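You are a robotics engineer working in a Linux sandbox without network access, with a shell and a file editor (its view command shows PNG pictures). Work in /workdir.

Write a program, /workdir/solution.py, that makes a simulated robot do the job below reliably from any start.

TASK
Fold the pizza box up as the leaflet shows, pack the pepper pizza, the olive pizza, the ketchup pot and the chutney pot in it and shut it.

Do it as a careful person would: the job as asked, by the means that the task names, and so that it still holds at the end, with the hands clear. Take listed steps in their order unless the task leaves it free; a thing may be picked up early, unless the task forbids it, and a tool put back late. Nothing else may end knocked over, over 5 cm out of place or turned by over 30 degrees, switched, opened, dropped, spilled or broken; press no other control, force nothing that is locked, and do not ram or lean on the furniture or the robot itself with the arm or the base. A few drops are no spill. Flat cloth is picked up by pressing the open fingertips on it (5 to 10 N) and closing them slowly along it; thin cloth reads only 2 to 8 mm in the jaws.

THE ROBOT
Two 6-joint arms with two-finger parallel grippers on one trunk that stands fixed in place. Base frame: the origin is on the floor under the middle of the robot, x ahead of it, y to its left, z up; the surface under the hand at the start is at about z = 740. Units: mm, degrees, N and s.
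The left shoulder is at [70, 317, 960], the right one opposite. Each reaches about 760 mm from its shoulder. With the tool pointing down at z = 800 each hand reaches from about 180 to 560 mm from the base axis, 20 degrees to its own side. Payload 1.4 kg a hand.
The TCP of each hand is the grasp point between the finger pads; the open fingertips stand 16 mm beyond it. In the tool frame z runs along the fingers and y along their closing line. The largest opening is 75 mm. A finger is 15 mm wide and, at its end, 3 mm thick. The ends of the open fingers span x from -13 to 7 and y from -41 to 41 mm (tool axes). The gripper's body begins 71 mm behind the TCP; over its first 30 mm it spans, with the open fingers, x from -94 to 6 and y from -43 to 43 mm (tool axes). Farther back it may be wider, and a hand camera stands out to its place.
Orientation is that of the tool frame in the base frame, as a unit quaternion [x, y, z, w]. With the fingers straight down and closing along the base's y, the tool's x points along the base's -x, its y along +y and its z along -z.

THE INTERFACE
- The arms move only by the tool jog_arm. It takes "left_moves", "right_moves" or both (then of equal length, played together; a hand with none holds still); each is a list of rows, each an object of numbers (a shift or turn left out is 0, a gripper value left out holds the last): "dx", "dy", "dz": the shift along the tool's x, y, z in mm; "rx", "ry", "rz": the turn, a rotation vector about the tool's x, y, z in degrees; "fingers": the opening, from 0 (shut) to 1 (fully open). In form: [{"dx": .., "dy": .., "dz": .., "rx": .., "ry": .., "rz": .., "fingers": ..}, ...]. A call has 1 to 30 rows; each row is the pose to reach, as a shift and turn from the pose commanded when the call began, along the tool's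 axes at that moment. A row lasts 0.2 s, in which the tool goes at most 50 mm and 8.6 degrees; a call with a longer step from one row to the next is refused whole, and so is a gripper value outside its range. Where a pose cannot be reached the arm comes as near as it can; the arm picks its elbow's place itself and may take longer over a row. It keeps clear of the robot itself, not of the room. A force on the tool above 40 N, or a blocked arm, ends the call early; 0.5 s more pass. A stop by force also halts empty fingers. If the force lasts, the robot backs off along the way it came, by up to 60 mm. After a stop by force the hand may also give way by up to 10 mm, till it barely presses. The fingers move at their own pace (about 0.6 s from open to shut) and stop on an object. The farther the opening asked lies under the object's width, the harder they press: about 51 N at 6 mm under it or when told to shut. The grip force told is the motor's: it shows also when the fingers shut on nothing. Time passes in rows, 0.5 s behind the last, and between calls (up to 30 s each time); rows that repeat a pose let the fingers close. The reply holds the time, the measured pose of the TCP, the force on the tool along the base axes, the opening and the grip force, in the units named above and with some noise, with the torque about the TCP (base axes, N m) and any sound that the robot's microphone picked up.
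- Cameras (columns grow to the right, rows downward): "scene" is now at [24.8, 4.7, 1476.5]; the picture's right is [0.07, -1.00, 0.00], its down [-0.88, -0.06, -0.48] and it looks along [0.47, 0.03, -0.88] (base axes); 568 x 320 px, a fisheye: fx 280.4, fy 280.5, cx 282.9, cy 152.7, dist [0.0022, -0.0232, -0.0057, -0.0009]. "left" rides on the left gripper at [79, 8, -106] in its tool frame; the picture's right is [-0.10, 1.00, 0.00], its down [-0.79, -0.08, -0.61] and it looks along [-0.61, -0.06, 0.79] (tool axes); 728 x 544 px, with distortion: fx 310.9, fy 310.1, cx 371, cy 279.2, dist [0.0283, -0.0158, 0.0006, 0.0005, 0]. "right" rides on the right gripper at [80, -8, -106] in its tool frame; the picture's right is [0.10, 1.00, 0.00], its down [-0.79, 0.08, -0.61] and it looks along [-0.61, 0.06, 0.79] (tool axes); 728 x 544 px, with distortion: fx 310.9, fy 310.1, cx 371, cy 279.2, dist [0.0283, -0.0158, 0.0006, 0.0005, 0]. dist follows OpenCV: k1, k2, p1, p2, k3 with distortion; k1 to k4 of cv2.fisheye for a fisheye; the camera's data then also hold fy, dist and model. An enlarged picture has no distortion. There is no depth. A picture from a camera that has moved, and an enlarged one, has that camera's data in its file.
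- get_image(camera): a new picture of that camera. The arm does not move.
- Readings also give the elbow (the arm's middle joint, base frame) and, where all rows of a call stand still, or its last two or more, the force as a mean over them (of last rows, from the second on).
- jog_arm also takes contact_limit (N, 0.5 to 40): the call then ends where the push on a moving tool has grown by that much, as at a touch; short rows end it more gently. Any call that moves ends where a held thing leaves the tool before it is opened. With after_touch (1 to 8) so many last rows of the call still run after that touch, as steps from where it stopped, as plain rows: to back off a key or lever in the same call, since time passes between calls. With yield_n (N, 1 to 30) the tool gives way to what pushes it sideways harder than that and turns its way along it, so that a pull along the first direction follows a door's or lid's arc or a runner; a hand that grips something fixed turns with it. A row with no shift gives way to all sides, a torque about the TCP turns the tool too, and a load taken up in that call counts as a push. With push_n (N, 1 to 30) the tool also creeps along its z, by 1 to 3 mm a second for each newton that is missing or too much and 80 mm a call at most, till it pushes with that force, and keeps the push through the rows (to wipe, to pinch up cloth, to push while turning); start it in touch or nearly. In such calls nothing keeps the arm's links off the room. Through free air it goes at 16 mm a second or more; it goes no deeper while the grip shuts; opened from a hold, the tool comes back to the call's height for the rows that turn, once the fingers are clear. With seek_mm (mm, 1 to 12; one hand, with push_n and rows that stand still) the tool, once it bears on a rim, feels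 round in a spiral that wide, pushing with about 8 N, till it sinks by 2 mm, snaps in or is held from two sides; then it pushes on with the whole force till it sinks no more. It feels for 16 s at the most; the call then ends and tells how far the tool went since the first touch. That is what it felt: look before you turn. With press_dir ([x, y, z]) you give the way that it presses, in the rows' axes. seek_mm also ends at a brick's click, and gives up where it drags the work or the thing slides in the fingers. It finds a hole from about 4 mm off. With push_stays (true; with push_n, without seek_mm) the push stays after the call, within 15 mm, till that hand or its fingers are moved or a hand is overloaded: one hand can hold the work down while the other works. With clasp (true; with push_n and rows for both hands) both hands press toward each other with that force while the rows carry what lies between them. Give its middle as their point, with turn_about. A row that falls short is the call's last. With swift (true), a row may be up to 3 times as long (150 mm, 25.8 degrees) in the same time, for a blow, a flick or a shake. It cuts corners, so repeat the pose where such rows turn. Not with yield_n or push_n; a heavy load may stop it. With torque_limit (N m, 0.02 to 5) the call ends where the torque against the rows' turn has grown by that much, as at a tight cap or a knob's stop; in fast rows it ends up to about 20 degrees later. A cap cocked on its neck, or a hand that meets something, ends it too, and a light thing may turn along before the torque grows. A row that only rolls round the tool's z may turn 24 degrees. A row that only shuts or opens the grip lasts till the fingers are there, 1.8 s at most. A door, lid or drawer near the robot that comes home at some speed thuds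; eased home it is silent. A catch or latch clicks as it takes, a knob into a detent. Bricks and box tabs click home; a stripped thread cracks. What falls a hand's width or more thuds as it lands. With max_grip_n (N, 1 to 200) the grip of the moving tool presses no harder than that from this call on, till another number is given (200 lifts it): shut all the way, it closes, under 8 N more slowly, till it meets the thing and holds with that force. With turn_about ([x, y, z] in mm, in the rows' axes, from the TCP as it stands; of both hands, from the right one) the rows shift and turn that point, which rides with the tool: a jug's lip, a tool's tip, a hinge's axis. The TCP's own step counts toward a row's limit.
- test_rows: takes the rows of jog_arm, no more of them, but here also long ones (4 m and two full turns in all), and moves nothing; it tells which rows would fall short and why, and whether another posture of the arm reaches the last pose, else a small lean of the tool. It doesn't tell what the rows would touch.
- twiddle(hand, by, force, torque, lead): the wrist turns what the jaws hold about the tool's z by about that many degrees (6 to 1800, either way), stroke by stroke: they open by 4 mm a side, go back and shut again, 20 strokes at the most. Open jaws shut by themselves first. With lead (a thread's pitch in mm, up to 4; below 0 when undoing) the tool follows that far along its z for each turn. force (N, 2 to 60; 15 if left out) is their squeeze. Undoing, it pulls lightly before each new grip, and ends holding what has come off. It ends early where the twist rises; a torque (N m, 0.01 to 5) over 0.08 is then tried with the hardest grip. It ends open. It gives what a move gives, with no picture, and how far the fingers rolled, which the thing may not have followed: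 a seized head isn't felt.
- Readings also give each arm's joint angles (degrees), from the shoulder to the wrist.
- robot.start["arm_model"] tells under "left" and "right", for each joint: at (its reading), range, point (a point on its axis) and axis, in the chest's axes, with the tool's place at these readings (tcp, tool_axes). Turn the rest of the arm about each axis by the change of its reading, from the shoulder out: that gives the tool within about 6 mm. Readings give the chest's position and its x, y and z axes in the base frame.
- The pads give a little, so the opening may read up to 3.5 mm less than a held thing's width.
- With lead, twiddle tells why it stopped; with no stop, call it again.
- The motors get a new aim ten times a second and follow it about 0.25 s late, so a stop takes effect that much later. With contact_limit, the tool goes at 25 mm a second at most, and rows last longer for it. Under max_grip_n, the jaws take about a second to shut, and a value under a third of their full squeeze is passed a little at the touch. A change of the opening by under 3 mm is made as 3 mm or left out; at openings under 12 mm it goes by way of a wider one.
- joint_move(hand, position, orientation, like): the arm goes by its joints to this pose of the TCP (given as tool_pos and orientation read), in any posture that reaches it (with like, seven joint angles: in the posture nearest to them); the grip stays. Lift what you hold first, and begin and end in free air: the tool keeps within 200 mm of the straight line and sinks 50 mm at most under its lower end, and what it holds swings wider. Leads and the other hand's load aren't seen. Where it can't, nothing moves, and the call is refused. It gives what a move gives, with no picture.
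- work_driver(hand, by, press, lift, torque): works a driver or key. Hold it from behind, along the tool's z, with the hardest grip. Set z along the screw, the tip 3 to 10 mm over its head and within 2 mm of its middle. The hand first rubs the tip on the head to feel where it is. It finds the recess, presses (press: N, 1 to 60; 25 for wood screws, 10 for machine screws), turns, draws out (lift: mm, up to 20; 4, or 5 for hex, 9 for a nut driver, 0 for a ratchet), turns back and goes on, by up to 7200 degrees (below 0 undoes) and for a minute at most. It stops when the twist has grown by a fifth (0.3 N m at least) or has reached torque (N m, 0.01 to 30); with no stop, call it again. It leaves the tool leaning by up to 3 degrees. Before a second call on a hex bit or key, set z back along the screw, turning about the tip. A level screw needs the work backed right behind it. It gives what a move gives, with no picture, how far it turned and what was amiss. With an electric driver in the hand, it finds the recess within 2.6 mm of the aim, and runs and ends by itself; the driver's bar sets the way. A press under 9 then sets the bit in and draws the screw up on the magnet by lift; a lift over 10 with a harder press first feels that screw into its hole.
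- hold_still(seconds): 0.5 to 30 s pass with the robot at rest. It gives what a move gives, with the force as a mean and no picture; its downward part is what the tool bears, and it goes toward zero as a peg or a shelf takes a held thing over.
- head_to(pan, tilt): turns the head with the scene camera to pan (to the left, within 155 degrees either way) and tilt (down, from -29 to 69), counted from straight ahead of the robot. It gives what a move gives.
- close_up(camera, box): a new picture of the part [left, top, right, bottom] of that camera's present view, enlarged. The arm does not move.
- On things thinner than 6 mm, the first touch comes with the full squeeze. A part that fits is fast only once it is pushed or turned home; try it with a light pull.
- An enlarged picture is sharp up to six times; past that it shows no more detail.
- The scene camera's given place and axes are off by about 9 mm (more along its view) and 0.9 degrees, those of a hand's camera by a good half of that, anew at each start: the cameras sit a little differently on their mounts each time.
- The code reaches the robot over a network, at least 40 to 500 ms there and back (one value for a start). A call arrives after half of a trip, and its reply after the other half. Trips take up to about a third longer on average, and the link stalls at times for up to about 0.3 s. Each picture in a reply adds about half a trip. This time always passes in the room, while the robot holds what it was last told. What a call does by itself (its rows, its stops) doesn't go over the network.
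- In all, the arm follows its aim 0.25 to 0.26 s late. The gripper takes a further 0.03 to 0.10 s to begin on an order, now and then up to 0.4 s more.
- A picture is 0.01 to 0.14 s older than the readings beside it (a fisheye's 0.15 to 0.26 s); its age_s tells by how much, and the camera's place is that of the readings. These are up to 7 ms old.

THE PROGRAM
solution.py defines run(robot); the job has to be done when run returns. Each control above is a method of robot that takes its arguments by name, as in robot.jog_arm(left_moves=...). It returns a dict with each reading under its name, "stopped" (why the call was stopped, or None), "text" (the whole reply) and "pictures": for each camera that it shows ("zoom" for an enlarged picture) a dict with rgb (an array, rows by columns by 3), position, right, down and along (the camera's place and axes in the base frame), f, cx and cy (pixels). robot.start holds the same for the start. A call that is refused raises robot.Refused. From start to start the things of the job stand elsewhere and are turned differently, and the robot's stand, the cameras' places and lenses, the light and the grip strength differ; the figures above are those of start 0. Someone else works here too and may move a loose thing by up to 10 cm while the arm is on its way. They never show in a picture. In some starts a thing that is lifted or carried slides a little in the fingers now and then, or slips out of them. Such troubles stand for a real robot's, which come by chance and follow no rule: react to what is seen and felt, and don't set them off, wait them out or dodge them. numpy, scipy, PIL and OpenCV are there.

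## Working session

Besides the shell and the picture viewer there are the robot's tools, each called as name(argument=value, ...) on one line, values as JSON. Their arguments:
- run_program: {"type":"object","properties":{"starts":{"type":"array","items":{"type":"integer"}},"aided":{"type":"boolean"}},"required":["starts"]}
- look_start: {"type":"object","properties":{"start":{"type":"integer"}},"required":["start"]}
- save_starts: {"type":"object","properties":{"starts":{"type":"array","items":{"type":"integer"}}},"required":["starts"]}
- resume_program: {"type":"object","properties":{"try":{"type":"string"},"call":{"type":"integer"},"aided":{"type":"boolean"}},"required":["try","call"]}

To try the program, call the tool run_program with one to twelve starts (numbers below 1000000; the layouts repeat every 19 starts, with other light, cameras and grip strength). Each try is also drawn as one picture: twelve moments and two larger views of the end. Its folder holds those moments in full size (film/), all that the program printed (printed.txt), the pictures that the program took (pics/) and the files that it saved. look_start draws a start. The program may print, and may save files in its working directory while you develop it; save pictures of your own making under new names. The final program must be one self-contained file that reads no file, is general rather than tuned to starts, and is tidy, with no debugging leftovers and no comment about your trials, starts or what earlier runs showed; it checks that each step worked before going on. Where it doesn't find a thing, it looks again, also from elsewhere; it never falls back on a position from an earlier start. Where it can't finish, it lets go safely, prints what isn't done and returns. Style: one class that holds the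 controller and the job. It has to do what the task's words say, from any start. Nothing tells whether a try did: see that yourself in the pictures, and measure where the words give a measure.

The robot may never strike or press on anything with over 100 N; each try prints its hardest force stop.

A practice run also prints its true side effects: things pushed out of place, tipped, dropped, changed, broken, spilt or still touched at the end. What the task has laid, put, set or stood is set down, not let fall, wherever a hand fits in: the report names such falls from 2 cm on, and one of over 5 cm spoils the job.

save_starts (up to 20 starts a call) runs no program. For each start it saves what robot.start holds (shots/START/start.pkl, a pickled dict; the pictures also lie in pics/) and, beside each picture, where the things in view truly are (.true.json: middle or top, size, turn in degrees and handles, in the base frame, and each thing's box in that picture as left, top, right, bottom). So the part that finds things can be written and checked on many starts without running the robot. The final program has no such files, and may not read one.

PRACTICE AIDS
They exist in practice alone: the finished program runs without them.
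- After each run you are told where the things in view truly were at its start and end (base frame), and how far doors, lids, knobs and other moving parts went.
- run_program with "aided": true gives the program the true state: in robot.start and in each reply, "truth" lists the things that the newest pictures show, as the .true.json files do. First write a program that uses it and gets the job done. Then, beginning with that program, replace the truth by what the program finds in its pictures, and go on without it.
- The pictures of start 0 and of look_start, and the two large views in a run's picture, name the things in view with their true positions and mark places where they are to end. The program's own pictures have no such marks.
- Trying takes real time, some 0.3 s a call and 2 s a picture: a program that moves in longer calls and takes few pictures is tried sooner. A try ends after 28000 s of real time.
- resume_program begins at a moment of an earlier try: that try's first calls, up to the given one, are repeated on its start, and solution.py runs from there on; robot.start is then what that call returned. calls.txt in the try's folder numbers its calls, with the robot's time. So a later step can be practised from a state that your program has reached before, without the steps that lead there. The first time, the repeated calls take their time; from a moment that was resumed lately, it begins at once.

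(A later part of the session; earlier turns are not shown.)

```bash
cd /workdir; cat src/i_shut.py; cat src/h_pack.py | head -60
```

```text
    # ---------------------------------------------------------------- shutting

    def lid_pose(self, way, wall, lid, reach):
        """The place of the shut fingertips and the tool's axes that push the lid so far from its crease."""
        swing = wall + lid
        back = np.interp(swing, [0, 60, 100, 130], [way['back'], 46, 46, 38])
        axes = self.tool_axes(-Y, back, way['lean'], way['flip'])
        on_face, corner = (self.on_panel('lid', (way['x'], 146.7 + s, -2), back_wall=wall, lid=lid) for s in (reach, 184))
        if swing < 62:
            return corner + (184 - reach) * self.tool_axes(-Y, back - 14)[:, 2], axes
        return on_face, axes

    def shut_options(self):
        """Ways to lift the lid by its far edge, to push the back wall upright and the lid down."""
        path = [(0, 0, 184), (5, 35, 160), (6, 72, 125), (0, 78, 3), (90, 40, 3)]
        options = []
        for x, lean, flip, back in itertools.product((-30, 0, 30), range(-36, 37, 12), (1, -1), (44, 34)):
            way = dict(x=x, lean=lean, flip=flip, back=back)
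            places, axes = zip(*[self.lid_pose(way, *stage) for stage in path])
            options.append(self.option(np.array([axes[0], *axes]), [places[0] + vec(0, 40, 70), *places], 0,
                                       cost=(lean / 45) ** 2 + abs(x) / 100 + (44 - back) / 30, foot=places[0], **way))
        return options

    def wall_options(self):
        """Ways to hold the front wall."""
        return [self.option(self.tool_axes(Y, 0, lean, flip), [(x, -93.2, 95), (x, -93.2, 20)], 34, cost=(lean / 45) ** 2 + abs(x) / 100,
                            spot=vec(x, -93.2, 20), lean=lean, flip=flip)
                for x, lean, flip in itertools.product((-30, 0, 30), range(-36, 37, 12), (1, -1))]

    def hold_wall(self, hold):
        hand, place = hold['hand'], hold['spot']
        self.settle(hand, self.stroke(hold, place + 44 * Z))
        self.settle(hand, self.stroke(hold, place), 10)
        self.move({hand: [self.stroke(hold, place, opening=0)]}, rest=5, max_grip_n=60)
        self.st('wall held', hand)

    def brace(self, hold, place, force):
        return self.stroke(hold, place, force * Y, 0, self.tool_axes(Y, -force / 3, hold['lean'], hold['flip']))

    def raise_lid(self, way, hold):
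        hand = way['hand']

        def push(wall, lid, reach, shift=(0, 0, 0), force=(0, 0, 0)):
            place, axes = self.lid_pose(way, wall, lid, reach)
            return self.stroke(way, place + shift, force, axes=axes)

        def go(tag, start, end, count=6, step=12, **more):
            self.move({hand: [push(*stage, **more) for stage in np.linspace(start, end, count)[1:]]}, step)
            self.show(tag, hand)

        self.settle(hand, push(0, 0, 184, (0, 40, 14)))
        self.settle(hand, push(0, 0, 184, (0, 14, 8)), 8)
        held = self.felt(hold)
        self.move({hand: [push(0, 0, 184, (0, 10, 2)), push(0, 0, 184, (0, 7, -3))]}, 4)
        self.show('table', hand)
        self.move({hand: [push(0, 0, 184, (0, 0, -1), (0, -force, -3)) for force in (0, 3, 6, 9)],
                   hold['hand']: [self.brace(hold, held + force * Y, force) for force in (0, 2, 4, 6)]}, 4)
        self.show('corner', hand)
        go('4', (0, 0, 182), (1, 3, 181), 4, 4, force=(0, -7, 0))
        self.move({hold['hand']: [self.brace(hold, held, 3)], hand: [push(*stage, force=(0, -3, 1)) for stage in np.linspace((1, 3, 181), (4, 12, 170), 5)]}, 8)
        self.show('16', hand)
        go('40', (4, 12, 170), (5, 35, 160))
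        go('60', (5, 35, 160), (6, 54, 145))
        go('75', (6, 56, 145), (5, 70, 110))
        go('low', (5, 70, 110), (0, 72, 30), 4)
        self.settle(hand, push(0, 78, 3, (0, 9, 5)), 8)
        self.move({hand: [push(0, 78, 3, (0, 7, -3)), push(0, 78, 3, (0, -1, -3))]}, 4)
        self.show('crease', hand)
        self.snap((0, 90, 60), 70)
        self.push_wall(way, hold, held)

    def push_wall(self, way, hold, held):
        hand = way['hand']
        shift = (self.felt(way) - self.lid_pose(way, 0, 78, 2)[0]) * [0, 1, 0]

        def push(wall, inward, lift):
            c, s = cos_sin(wall)
            place = vec(way['x'], 96.6 + 53.5 * c + 1.5 * s, 1.5 + (53.5 - 4 * s) * s)
            return self.stroke(way, place + shift, vec(0, -inward * c - lift * s, lift * c - inward * s), axes=self.lid_pose(way, wall, 40, 0)[1])

        self.move({hand: [push(0, force, 0) for force in (4, 8, 11)], hold['hand']: [self.brace(hold, held, force) for force in (4, 8, 11)]}, 5)
        self.show('pushed', hand)
        for part in np.array_split(np.linspace(0, 54, 18), 3):
            self.move({hand: [push(wall, 11 - wall / 14, min(2 + wall / 3, 6)) for wall in part]}, 5)
            self.show(f'wall {part[-1]:.0f}', hand)
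        self.move({hand: [push(wall, 7 - (wall - 54) / 9, 6) for wall in np.linspace(57, 88, 10)]}, 5)
        self.show('wall 90', hand)
        self.call('hold_still', seconds=10)
        self.move({hand: [push(wall, 0, 0) for wall in (75, 60, 45)] + [self.stroke(way, vec(way['x'], 200, 40) + shift, axes=self.lid_pose(way, 45, 0, 0)[1])],
                   hold['hand']: [self.stroke(hold, held, opening=0)]}, 8)
        self.move({hold['hand']: [self.stroke(hold, held + height * Z) for height in (0, 0, 0, 75)]}, 10, max_grip_n=200)
        self.show('off', hand)

    def lid_angles(self, swing):
        """How the back wall and the lid share a swing, pushed from where they rest."""
        wall, lid = self.angles['back wall'], self.angles['lid']
        wall = np.interp(swing, [min(wall + lid, 140), 143, 153], [min(wall, 85), 85, 90])
        return {'back wall': wall, 'lid': swing - wall}

    def on_lid(self, x, swing, reach):
        return self.on_panel('lid', (x, 146.7 + reach, -1), **self.lid_angles(swing))

    def tuck_options(self):
        """Ways to lower the lid with one finger and to tuck its flap in with the other."""
        rest, options = self.angles['back wall'] + self.angles['lid'], []
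        for x, lean, flip, back in itertools.product((-25, 0, 25), range(-30, 31, 10), (1, -1), (16, 0, -18, -36)):
            start = self.on_lid(x, rest, 160) + 25 * Y
            axes = [self.tool_axes(-Y, tilt, lean, flip) for tilt in (back, back, 0, -14, 10)]
            places = [start + 70 * Z, start, self.on_lid(x, 160, 155), self.on_lid(x, 172, 110), self.on_lid(x, 180, 118)]
            options.append(self.option(axes, places, OPEN, -flip, (lean / 35) ** 2 + abs(x) / 60 + (16 - back) / 45,
                                       x=x, lean=lean, flip=flip, back=back, alone=2))
        return options

    def post_options(self):
        """Ways to stand the shut fingers on the table, against the back wall."""
        return [self.option(self.tool_axes(-Y, 17, lean, flip), [(0, 135, 80), (0, 107, 0)], 0, cost=(lean / 40) ** 2,
                            spot=vec(0, 107, 0), foot=vec(0, 107, 0), lean=lean, flip=flip)
                for lean, flip in itertools.product(range(-30, 31, 10), (1, -1))]

    def shut_lid(self, way, post):
        hand, x, flare = way['hand'], way['x'], self.angles['flap']
        rest = self.angles['back wall'] + self.angles['lid']

        def tool(back):
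            return self.tool_axes(-Y, back, way['lean'], way['flip'])

        def lower(swing, back, reach, shift=(0, 0, 0), down=0.0):
            return self.stroke(way, self.on_lid(x, swing, reach) + shift, -down * Z, axes=tool(back))

        def tuck(swing, flap, back, force):
            place = self.on_panel('flap', (x, 329.5 + 28, 0), flap=flap, **self.lid_angles(swing))
            return self.stroke(dict(way, finger=way['flip']), place, force * Y, OPEN, tool(back))

        def go(tag, rows, step):
            self.move({hand: rows}, step)
            self.show(tag, hand, way['finger']); self.st('   outer', hand, -way['finger'])

        self.settle(hand, lower(rest, way['back'], 160, (0, 25, 50)))
        go('behind', [lower(rest, way['back'], 160, (0, 25, 0))], 15)
        go('120', [lower(swing, way['back'], 160) for swing in np.linspace(rest, 120, 6)], 12)
        go('145', [lower(swing, way['back'], 160, down=1) for swing in np.linspace(120, 145, 5)], 10)
        go('160', [lower(*stage, down=1.5) for stage in np.linspace((145, way['back'], 160), (160, 0, 155), 5)], 8)
        self.snap((0, -30, 70), 60)
        self.expect(3, back_wall=88)
        self.expect(25, lid=70)
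        self.expect(10, flap=flare)
        self.glance(way)
        if self.angles['lid'] < 52 or self.reading[hand + '_gripper_force'] > 8:
            self.expect(25, back_wall=50, lid=40)
            raise Trouble('the lid has not come down freely')
        spot = post['spot'] + x * X
        self.travel(post['hand'], self.stroke(post, spot + vec(0, 28, 80)))
        self.peek(post['hand'])
        self.settle(post['hand'], self.stroke(post, spot + vec(0, 14, 14)))
        self.press(dict(post, spot=spot))
        self.snap((0, -30, 70), 60)
        go('half', [tuck(*stage) for stage in np.linspace((161, flare, -1, 0), (162, 85, -4, 5), 5)], 6)
        go('in', [tuck(*stage) for stage in np.linspace((162, 85, -4, 5), (163, 110, -8, 10), 5)], 6)
        self.snap((0, -60, 70), 50)
        go('down', [tuck(*stage) for stage in np.linspace((163, 110, -8, 10), (172, 106, -14, 10), 6)], 5)
        go('eased', [tuck(*stage) for stage in np.linspace((172, 106, -14, 10), (171, 80, -10, 0), 4)], 6)
        self.snap((0, -60, 60), 50)
        go('rolled', [lower(172, back, 118, down=2) for back in (-4, 4, 10)], 6)
        go('home', [lower(swing, 10, 118, down=down) for swing, down in ((175, 4), (178, 6), (180, 8))], 4)
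        go('let go', [lower(180, 10, 118, (0, 0, height)) for height in (0, 15, 70)], 12)
        self.let_up(post)

    # ---------------------------------------------------------------- packing

    @staticmethod
    def relative(pose, frame):
        """A pose on the table (x, y, turn), seen from another."""
        return np.r_[(pose[:2] - frame[:2]) @ about(2, frame[2])[:2, :2], pose[2] - frame[2]]

    @staticmethod
    def absolute(pose, frame):
        return np.r_[frame[:2] + about(2, frame[2])[:2, :2] @ pose[:2], frame[2] + pose[2]]

    def loose_things(self):
        """The things that aren't in the box."""
        return [name for name, pose in self.things.items() if name == 'tray' or abs(self.relative(pose, self.box)[:2]).max() > 90]

    def grasp_options(self, name, step=30):
        """Ways to hold a pizza or a pot, in its own frame."""
        middle, depth, opening, step = (18, 7, 70, 180) if name.endswith('pizza') else (29, 12, 66, step)
        options = []
        for roll, lean in itertools.product(range(0, 360, step), LEANS):
            axes = about(2, roll) @ self.tool_axes(Y, 0, lean)
            place = middle * Z + axes @ vec(2, 0, depth)
            options.append(self.option(axes, [place + 70 * Z, place], opening, cost=(lean / 35) ** 2, spot=place, lean=lean))
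        return options

    def rim_options(self):
        """Ways to hold the tray by its rim, in its own frame."""
        spots = [(sign * 73, y, -sign * X) for sign in (1, -1) for y in (-115, -37, 61)]
        spots += [(x, sign * 148, -sign * Y) for sign in (1, -1) for x in (-45, 0, 45)]
        things = {name: self.relative(pose, self.things['tray']) for name, pose in self.things.items()}
        balls, options = self.hand_balls(26), []
        for (x, y, inward), back, lean, flip in itertools.product(spots, (0, 18), (-32, -16, 0, 16, 32), (1, -1)):
            place, axes = vec(x, y, 6 + abs(lean) / 12), self.tool_axes(inward, back, lean, flip)
            middles = place + (balls[:, :3] - TIP * Z) @ axes.T + TABLE * Z
            room = (self.things_distance(middles, ['tray'], things) - balls[:, 3]).min()
            if room > 0:
                cost = (lean / 60) ** 2 + back / 40 + self.tightness(room, 0, 10) / 3
                options.append(self.option(axes, [place + 55 * Z, place], 26, cost=cost, spot=place))
        return options

    def tray_outline(self, trays):
        x, y = np.meshgrid(np.linspace(-75, 75, 5), np.linspace(-150, 150, 9))
        origin, frame = self.box_frame(trays)
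        return origin[..., None, :] + np.c_[x.ravel(), y.ravel(), np.full(x.size, 2)] @ np.swapaxes(frame, -1, -2)

    def tray_moves(self):
        """Places that the tray can be drawn to: their fares, and for the best holds their costs and the arm's balls on the way."""
        tray = self.things['tray']
        moves = np.array(list(itertools.product(np.arange(-300, 31, 30.0), np.arange(-270, 271, 30.0), (-50, -25, 0, 25, 50))))
        moves = moves[np.argsort(np.linalg.norm(moves, axis=1))]
        for share in (1, 0.6, 0.3):
            outline = self.tray_outline(tray + share * moves)
            room = np.minimum(self.room_distance(outline + 30 * Z), self.table_room(outline) + 55).min(-1)
            moves = moves[room >= min(room[0] - 2 + 10 * share, 12)]
        costs, balls = [], []
        for hand in HANDS:
            cost, q = self.rate(hand, self.rim_options(), tray + moves, ())
            cost = np.where(abs(q[:, :, 1, 5] - q[0, :, 1, 5]) < 90, np.maximum(cost, cost[0]), np.inf)
            best = np.argsort(cost)[:, :5]
```

```bash
cd /workdir; cat src/c2_survey.py; cat tmp/sk.py tmp/g tmp/ed.py; cat dev/u1.py
```

```text
    # ---------------------------------------------------------------- finding things

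    @staticmethod
    def edge_pattern(outlines, band):
        """Plus along the inside of some outlines, minus along the outside."""
        half = (abs(np.vstack(outlines)).max(0) + 3 * band).astype(int)
        shape = np.zeros(2 * half[::-1] + 1, np.float32)
        for outline in outlines:
            cv2.fillPoly(shape, [np.int32(np.round(outline + half))], 1)
        return shape - cv2.GaussianBlur(shape, (0, 0), band)

    @staticmethod
    def thing_pattern(name):
        """A pizza's rim of sauce round its cheese, or a pot's coloured ring round its white label."""
        if name.endswith('pot'):
            radius = np.hypot(*np.meshgrid(np.arange(-26, 27), np.arange(-26, 27)))
            ring, label = (radius > 19) & (radius < 23), (radius > 11) & (radius < 17.5)
            return np.float32(np.dstack([ring / ring.sum(), label / label.sum()]))
        x, y = np.meshgrid(abs(np.arange(-66, 67)), abs(np.arange(-36, 37)))
        out = box_distance(np.dstack([x, y]), -vec(45, 14), vec(45, 14)) - 8
        bands = [(out > low) & (out < high) for low, high in ((-2.5, 1.5), (-9, -4), (3.5, 7), (-99, -6))]
        sauce, cheese, beyond, top = (band / band.sum() for band in bands)
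        return np.float32(np.dstack([sauce - 0.75 * cheese - 0.25 * beyond, top]))

    def find_thing(self, view, name, middle, reach, others):
        """The likeliest pose of a pizza or a pot near a place but clear of some other things, and the likeness."""
        pale, red, bright = self.colours(view)
        red *= self.things_distance(self.on_table(view, self.pixels(view), 19), things=others) > -8
        pale, pattern = np.clip(pale, 0, 1), self.thing_pattern(name)
        if name.endswith('pot'):
            ring = np.clip((red - 0.35) / 0.4 if 'ketchup' in name else (-red - 0.14) / 0.2, -1, 1)
            image = np.dstack([ring, (2 * pale - 1) * (abs(red) < 0.3)])
            return self.match(view, image, pattern, 33, middle, reach, 2.1, [0])
        toppings = red < -0.08 if 'pepper' in name else (bright < cv2.blur(bright, (25, 25)) - 0.3) & (red < 0.25) & (pale > 0.4)
        top = 1.5 * np.minimum(cv2.blur(np.float32(toppings), (15, 15)) / 0.12, 1) - 2 * cv2.erode(pale, np.ones((7, 7)))
        return self.match(view, np.dstack([4 * np.clip(red, 0, 1), top]), pattern, 19, middle, reach, 2.1, np.arange(0, 180, 6.0))

    def card_image(self, view):
        """Plus a half where a view shows what is white or grey, minus a half on wood, and nothing where it is hidden."""
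        pale = self.colours(view)[0]
        return (np.clip(pale, 0, 1) - 0.5) * (pale < 1.8) * ~self.hidden(view)

    def find_blank(self):
        """Finds the flat blank, and by it the tilt of the head's camera."""
        view = self.overview = self.picture('scene')
        if 'scene' not in self.palette:
            tints = self.from_above(view, self.tints(view), self.grid((600, 0), 380, 6)).reshape(-1, 3)
            tints = np.array_split(tints[np.argsort(tints[:, 0])], 10)
            self.palette['scene'] = np.median(tints[8], 0), np.median(tints[2], 0)
        self.find_table(view)
        pattern = self.edge_pattern([np.array(panel[3]) - [0, 85] for panel in PANELS.values()], 14)
        pose, _ = self.match(view, self.card_image(view), pattern, CARD, (350, -100), 550, 9, np.arange(0, 360, 5.0))
        self.box = self.absolute(vec(0, -85, 0), pose)
        self.learn_palette(view)
        fit = self.measure_camera(self.picture('scene', self.in_room(self.rim[1] * 1.06)), vec(9, 9, 14, 1, 1, 1))
        if fit is None:
            raise Trouble('the flat blank is not to be seen')
        return fit

    def find_table(self, view):
        points = self.grid((500, 0), 1200, 6)
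        pale, _, bright = self.colours(view)
        wooden = self.from_above(view, (abs(pale + 0.15) < 0.6) & (bright > -0.85), points) > 0.5
        wooden = cv2.morphologyEx(np.uint8(wooden), cv2.MORPH_OPEN, np.ones((3, 3)))
        points, bins = points[wooden > 0] + self.random.uniform(-3, 3, (wooden.sum(), 3)), np.arange(-2000, 2000, 6)

        def profile(yaw, axis):
            return np.histogram(points @ about(2, yaw)[:, axis], len(bins), (-2003, 1999))[0]

        yaw = max(np.arange(-180, 0, 0.5), key=lambda yaw: ((profile(yaw, 1)[3:] - profile(yaw, 1)[:-3]) ** 2.0).sum())
        low, high = np.transpose([bins[counts > 0.25 * counts.max()][[0, -1]] for counts in (profile(yaw, 0), profile(yaw, 1))])
        self.table = np.r_[about(2, yaw)[:2, :2] @ (low + high) / 2, yaw], (high - low) / 2

    def find_tray(self, view, middle, reach):
        pale, _, bright = self.colours(view)
        grey = np.clip(pale, 0, 1) * np.clip((-0.2 - bright) / 0.2, 0, 1) * (pale < 2)
        image = (grey - 0.5) * ~self.hidden(view, list(self.things))
        pattern = self.edge_pattern([vec(75, 150) * [[1, 1], [-1, 1], [-1, -1], [1, -1]]], 8)
        return self.match(view, image, pattern, 10, middle, reach, min(9, 2 + reach / 30), np.arange(0, 180, 6.0))

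    def survey(self):
        """Finds the table, the tray, the leaflet and the clutter round the flat blank."""
        view, self.things, self.obstacles = self.placed(self.overview), {}, {}
        self.find_table(view)
        self.things['tray'], score = self.find_tray(view, (550, 150), 550)
        self.scores = [score]
        image = self.card_image(view)
        image *= box_distance(self.in_box(self.on_table(view, self.pixels(view), 0))[..., :2], vec(-153, -204), vec(153, 373)) > 0
        foot = self.edge_pattern([vec([-210, 0], [210, 0], [210, 170], [-210, 170])], 10)
        foot[len(foot) // 2 + 45:] = 0
        foot[len(foot) // 2 + 20:-30, 45:-45] += 0.03
        pose, score = self.match(view, image, foot, 0, (550, -100), 550, 9, self.table[0][2] + np.arange(-35, 36, 5.0))
        origin = self.box_frame(self.absolute(vec(0, 92, 0), pose))[0]
        self.obstacles['leaflet'] = origin, pose[2], vec(-215, -96.5, 0), vec(215, 96.5, 265), 36
        self.scores.append(score)
        points = self.grid((500, 0), 900, 6, 20)
        blue, (card, wood) = self.from_above(view, self.tints(view)[..., 0], points), self.palette['scene']
        gaudy = ((blue > card[0] + 0.45) | (blue < wood[0] - 0.35)) & (self.table_room(points) > 0) & (self.things_distance(points) > 20) & (points[..., 0] > 230)
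        count, labels = cv2.connectedComponents(cv2.morphologyEx(np.uint8(gaudy), cv2.MORPH_OPEN, np.ones((7, 7))))
        for number in range(1, count):
            middle, size, yaw = cv2.minAreaRect(np.float32(points[labels == number][:, :2]))
            self.obstacles[number] = vec(*middle, TABLE), yaw, -vec(*size, 0) / 2, vec(*size, 120) / 2, 0

    def learn_palette(self, *views):
        """Takes a camera's colours of card and wood from both sides of the flat blank's outline."""
        _, places, outward = self.rim
        points = places + vec(-14, 14)[:, None, None] * outward
        points = self.in_room(points[:, (self.card_distance(points[1], self.angles) > 11) & (self.table_room(self.in_room(points[1])) > 15)])
        colours = []
        for view in views:
            tints = self.tints(view)
            tints[self.hidden(view) | (tints[..., 2] < np.percentile(tints[..., 2], 90) - 0.9)] = np.nan
            pixels = self.project(view, points)[0]
            colours.append(np.dstack([self.sample(tints[..., i], pixels, 0, np.nan) for i in range(3)]))
        self.palette[view['camera']] = np.nanmedian(np.concatenate(colours, 1), 1)

    @staticmethod
    def pixels(view, every=1):
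        rows, columns = view['rgb'].shape[:2]
        return np.dstack(np.meshgrid(np.arange(0, columns, every), np.arange(0, rows, every))) + (every - 1) / 2

    @staticmethod
    def rays(view, pixels):
        flat = (pixels - view['c']) / view['f']
        if 'fisheye' in view:
            angles, radius = np.linspace(0, 1.4, 100), np.linalg.norm(flat, axis=-1, keepdims=True) + 1e-9
            flat = flat / radius * np.tan(np.interp(radius, angles * np.polyval(view['fisheye'], angles ** 2), angles))
        return unit(np.concatenate([flat, np.ones_like(flat[..., :1])], -1)) @ view['axes'].T

    def on_table(self, view, pixels, height):
        """Where the rays through some pixels are at this height over the table."""
        rays = self.rays(view, pixels)
        return view['position'] + rays * max(view['position'][2] - TABLE - height, 0) / np.maximum(-rays[..., 2:], 0.02)

    def hidden(self, view, skip=()):
        """The pixels that show an arm, the platform, the leaflet or one of the things."""
        pixels = self.pixels(view, 4)
        rays, hidden = self.rays(view, pixels), np.zeros(pixels.shape[:2], bool)
        for height in (4, 16, 28, 57, 85, 115, 145, 205, 260):
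            points = self.on_table(view, pixels, height)
            hidden |= (self.room_distance(points) < 10) | (height < 40 and self.things_distance(points, skip) < 8)
        for hand in HANDS:
            if hand != view['camera']:
                for middle, radius in zip(*self.arm_balls(hand, self.joints(hand), self.opening[hand])):
                    toward = middle - view['position']
                    hidden |= rays @ toward > np.sqrt(max(toward @ toward - (radius + 12) ** 2, 0))
        return cv2.resize(np.uint8(hidden), view['rgb'].shape[1::-1], interpolation=cv2.INTER_NEAREST) > 0
"""strokes table: sk.py RUN [kind]"""
import sys,glob,re,numpy as np
kind=sys.argv[2] if len(sys.argv)>2 else 'side'
for d in sorted(glob.glob(f'/workdir/runs/{sys.argv[1]}_start*')):
    A={}; box=None; out=[]; cur=None; key=None
    for l in open(d+'/log.txt'):
        for k,v in re.findall(r' ([A-Z]+)=(-?\d+)',l): A[k]=int(v)
        m=re.search(r'box\[\s*(\S+)\s+(\S+)\s+(\S+)\s*\]',l)
        if m: box=np.array([float(x) for x in m.groups()])
        m=re.search(r'plan fold the ([a-z ]+) \S+ (\w)\{.lean.: (-?\d+)',l)
        if m:
            key=''.join(w[0] for w in m[1].split()).upper() if kind in m[1] else None
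            if key: out.append(f'\n  {key} {m[2]}{m[3]}:')
            last=A.get(key,0)
        elif '] plan' in l: key=None
        if not key: continue
        m=re.search(r'squeeze\d+ a(-?\d+)',l)
        if m: cur=dict(a=int(m[1]),t=last,b=box,top=0,po='')
        if cur:
            if ' to ' in l or ' over ' in l or 'dwell' in l: cur['top']=max(cur['top'],A.get(key,0))
            if ' over ' in l and not cur['po']: cur['po']=f"P{cur['pre']}"
            cur['pre']=A.get(key,0)
            if '] rest' in l or 'TROUBLE' in l:
                last=A.get(key,0); s=np.linalg.norm((box-cur['b'])[:2])
                out.append(f" {cur['t']}"+(f"~{cur['a']}" if abs(cur['a']-cur['t'])>6 else '')+f">{cur['po']}/{cur['top']}"+(f"s{s:.0f}" if s>9 else '')+('!' if 'TROUBLE' in l else '')); cur=None
                out.append('') 
        if 'LOOKED' in l: out.append(f' ={A.get(key,0)}'); key=None
    print(d.split('_')[-1],''.join(out).replace('\n ',' |'))
#!/bin/bash
# g RUN_startN from to [egrep pattern] : compact log between call numbers
awk -v a=$2 -v b=$3 '{n=substr($1,2)+0; if(n>=a&&n<=b) print}' /workdir/runs/$1/log.txt | grep -v -e '   B' -e '^\[[0-9 s]*\] KEY jog_arm stopped' -e 'stops so far' -e '] snap' -e '] SAVED' -e '   outer' | grep -E "${4:-.}" | sed -E 's/^\[([0-9]+) [0-9]+s\]/\1/; s/ tip / /; s/np.float64//g; s/array//g; s/; the commanded pose is now the measured one//; s/, approached as far as the arm can//; s/ lag \[[^]]*\]//; s/\[ +/[/g; s/ +/ /g; s/\. / /g; s/\.\]/]/g; s/ cpu [0-9]+//; s/stopped in row//; s/ \(1 is at the shoulder\)//' | cut -c1-${5:-170}
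import os; os.chdir('/workdir')
def sub(f,a,b,n=1):
    f=f if '/' in f else [os.path.join('src',x) for x in sorted(os.listdir('src')) if x.startswith(f)][0]
    s=open(f).read(); assert s.count(a)>=1 and (n==0 or s.count(a)==n),(f,s.count(a),a); open(f,'w').write(s.replace(a,b))
def between(f,a,b,new):
    f=f if '/' in f else [os.path.join('src',x) for x in sorted(os.listdir('src')) if x.startswith(f)][0]
    s=open(f).read(); i=s.index(a); j=s.index(b,i+1) if b else len(s); open(f,'w').write(s[:i]+new+s[j:])
def run(robot):
    s=E(robot); cp=s.checkpoint
    def stop(what):
        cp(what)
        if UNTIL(s,what): raise SystemExit
    try:
        if BLOB: s.restore(BLOB)
        else: s.get_ready(); s.save('ready')
        s.checkpoint=stop; s.work()
    except Trouble as e: print('NOT DONE',e)
    except SystemExit: pass
    s.log('END',s.undone[:1],s.final())
```

```bash
cd /workdir; python tmp/sk.py 079 side; python tmp/sk.py 079 wing;  python tmp/sk.py 079 flap; ls runs | tail -30
```

```text
start19  | LS l0: 0>/0 =0 | LS l0: 0>/0 0>/2 2>/16 7>/23s11 8>/45s14 =18 | LS l0: 18~40>/9 9>/52 23>/67 31>/121 65>P139/148s17 =85 | RS r0: 0>/29 15>/56 26>/65 31>/81s11 40>/133 67>P132/148s9 88>P129/147s22 =81 | RS l-13: 81>P130/142s18 88>P130/141s27 =82 | RS r13: 84>P140/154s28 86>P130/151s24 =83
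start20  | LS r0: 0>/17 3>/16 4>/31 12>/43s13 =18 | LS r0: 18~45>/12 12>/38s9 17>/57 25>/65 30>/75 36>/131 66>P137/154 =91 | RS r0: 0>/16 0>/0 0>/17 8>/44 19>/61 29>/66 32>/127 66>P132/139s14 =79 | RS r0: 79>P129/148s14 88>P128/141s16 =86
start21  | RS r13: 0>/14 0>/38 14>/56 26>/63 31>/126 65>P130/130s29 =60 | LS r0: 0>/2 2>/18 3>/3 3>/3 3>/20 9>/31s19 =13 | LS r0: 13~63>P13/13s38 =13 | LS r0: 13~56>/13 13>/52s10 25>/63 30>/74s16! =40 | LS r0: 40>/134 67>P132/132! =64
start22  | RS r0: 0>/0 0>/0 0>/50 22>/66 31>/136 70>P136/147 88>P135/159s10 =95 | LS r0: 0>/0 0>/0 0>/47 20>/63 31>/72 36>/132 71>P134/159 =94
start23  | LS r0: 0>/31 13>/58 28>/74 35>/134 76>P138/161 =96 | RS r0: 0>/28 15>/54 24>/66 30>/129 68>P131/149 89>P130/146s20 87>P129/146s14 =87 | RS r0: 87>P135/159 =95
start25  | LS r0: 0>/17 1>/0! =2 | LS r0: 2>/6 3>/17 2>/41s18 15>/44s14 =19 | LS r0: 19>/57 25>/66 30>/68 34>/131 69>P135/148s11 =88 | RS r0: 0>/16 1>/18! =3 | RS r0: 3>/30 10>/42 17>/52 23>/54! =26 | RS r0: 26>/65 30>/73 35>/129 64>P134/134s28 60>P131/131s24 =62 | RS r0: 62>P132/148s14 88>P130/152s20 =90
start27  | LS r0: 0>/31 9>/55 26>/68 32>/73 36>/134 69>P137/161 =96 | RS r0: 0>/44 =19 | RS r0: 19>/67 33>/121 63>/134 69>P136/148s11 88>P132/143s14 86>P128/142s14 =86 | RS l13: 85>P136/159s26 87>/111! =95
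start30  | LS r0: 0>/30 16>/58 26>/71 33>/135 70>P136/136s30 =64 | LS r0: 64>P134/139s20 80>P130/138s22 =79 | LS l0: 79>P135/140s9 84>P131/138 =84 | RS r0: 0>/0 0>/28 13>/51 22>/62 28>/136 69>P133/138 83>P134/134s29 =72 | RS r0: 72>P136/146s16 87>P133/151s13 =90
start34  | RS r0: 0>/30 16>/56 26>/67 31>/132 70>P136/153 =91 | LS r0: 0>/45 17>/63 30>/74 36>/134 69>P136/161 =96
start36  | LS r0: 0>/17 1>/30s14 12>/46s16 =20 | RS r0: 0>/29 11>/46 19>/54 24>/62 28>/70s14 36~45>/122 65>P127/127s24 =58 | LS r0: 20~61>/20 20~72>P20/20s37 =20 | RS r0: 58~69>P126/126s29 =55 | LS r0: 20~61>/20 20>/52 24>/62 29>/63 31>/67 33>/70 36~29>/70 =36 | RS r0: 55~66>P125/125s29 =57 | LS r0: 36>/128 67>P132/140s16 78>P134/144s13 =86 | RS r0: 57~68>P127/127s27 59~66>P125/125s26 =57 | RS r13: 57~69>P126/126s24 60>P128/128s25 =62
start19  | LW r-13: 0>/0 0>/16 1>/1 1>/30 11>/47s10 21>/51 23>/60 28>/60 =29 | LW r0: 29>P132/132s17 72~-1>/72 72>P133/172s23 =86 | LW r0: 86>P132/172s21 =97 | RW r0: 0>/14 0>/16 6>/49 22>/67 31>P89/89s28 35>P133/133s11 =66 | RW r0: 66>P139/162s13 90>P137/164s14 =94
start20  | LW r0: 0>/18 5>/31s9 14>/50s20 =22 | LW r0: 22>/64 29>/63 31>/66 33>P124/124s31 =61 | LW r0: 61>P124/124s30 =58 | LW r0: 58>P122/122s20 63>P137/172s14 =96 | RW r0: 0>/42 16>/56 26>/63 30>P132/132s17 65>P134/157s11 86>P129/168s11 =97
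start21 
start22  | LW r0: 0~44>P0/0s20 0~33>P3/15s16 =3 | LW r0: 3~54>P3/3s13 3>/49 22>/70 33>P134/168 =95 | RW r-13: 0>/45 19>/62 29>P127/127s17 68>P137/160 89>P140/161 92>P136/160 =92 | RW r-13: 92>P133/161 92>P130/157 =92
start23  | LW r0: 0>/17 7>/57 28>/71 34>P135/172s12 =96 | RW r13: 0>/0 0>/0 0>/0 0>/0 0>/0 0>/0 0>/0 0~12>/0 =0 | RW r13: 0>/0 0>/0 0>/0 0>/0 0>/0 0>/0 0>/0 0>/0 =0 | RW r0: 0>/17 9>/50 23>/60 28>P103/103s39 =50 | RW r0: 50>P136/171s14 =96
start25  | LW r0: 0>/17 2>/18 9>/46 20>/57 27>/64 31>/66 32>/65 34>P123/123s31 =58 | LW r0: 58>P124/124s27 =61 | LW r0: 61>P123/123s22 61>P129/129s16 =68 | LW r13: 68>P128/128s26 =66 | LW r13: 66>P128/168 93>P128/162s12 94>P129/162s9 =94 | RW r0: 0>/50 20>/58 26>/60 29>P102/102s21 52>P131/131s16 61>P133/160 =90
start27  | LW r0: 0>/47 21>/70 35>P136/169 =96 | RW r0: 0>/29 10>/50 24>/64 30>P127/127s20 =63 | RW r0: 63>P131/148 86>P125/161 92>P132/162s14 =92
start30  | LW r0: 0>/0 0>/16 1>/43 17>/57 26>/64 30>P138/172s14 =97 | RW r13: 0>/0 0>/0 0>/0 0>/0 0>/0 0>/0 0>/0 0>/0 =0 | RW r13: 0>/0 0>/0 0>/0 0>/0 0>/0 0>/0 0>/0 0>/0 =0 | RW r13: 0>/0 0>/0 0>/0 0>/0 0>/0 0>/0 0>/0 0>/0 =0 | RW r13: 0>/0 0>/0 0>/0 0>/0 0>/0 0>/0 0>/0 0>/0 =0 | RW r13: 0>/0 0>/0 0>/0 0>/0 0>/0 0>/0 0>/0 0>/0 =0 | RW r13: 0>/0 0>/0 0>/0 0>/0 0>/0 0>/0 0>/0 0>/0 =0 | RW r13: 0>/0 0>/0 0>/0 0>/0 0>/0 0>/0 0>/0 0>/0 =0
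start34  | LW r0: 0>/17 10~2>/59 29>/70 35>P132/169 =96 | RW r-13: 0>/49 22>/55 26>/55 27>/55 28>/63 31>P89/89s29 37>P84/84s23 =37 | RW r13: 37>P133/170s17 =102
start36 
start19  | F r0: 0>/45 19>/62 28>/63 30>/70 34>/102 51>/119 =61
start20  | F r0: 0>/29 15>/55 26>/68 32>/115 =58
start21 
start22  | F r0: 0>/46 20>/65 31>/74 36>/112 =57
start23  | F r13: 0>/27 13>/55 25>/66 31>/114 =57
start25  | F r0: 0>/16 0>/44 17>/60 28>/72 34>/115 =59
start27  | F r0: 0>/30 10>/54 24>/66 31>/66 33>/117 =60
start30  | F r0: 0>/45 17>/59 27>/73 34>/116 =60
start34  | F r0: 0>/45 20>/66 31>/116 =58
start36 
066_start4
067_start13
068_start12
069_start12
070_start12
071_start10
071_start2
071_start5
071_start7
071_start9
072_start10
072_start5
072_start7
072_start9
073_start10
074_start10
075_start10
076_start7
077_start7
078_start7
079_start19
079_start20
079_start21
079_start22
079_start23
079_start25
079_start27
079_start30
079_start34
079_start36
```

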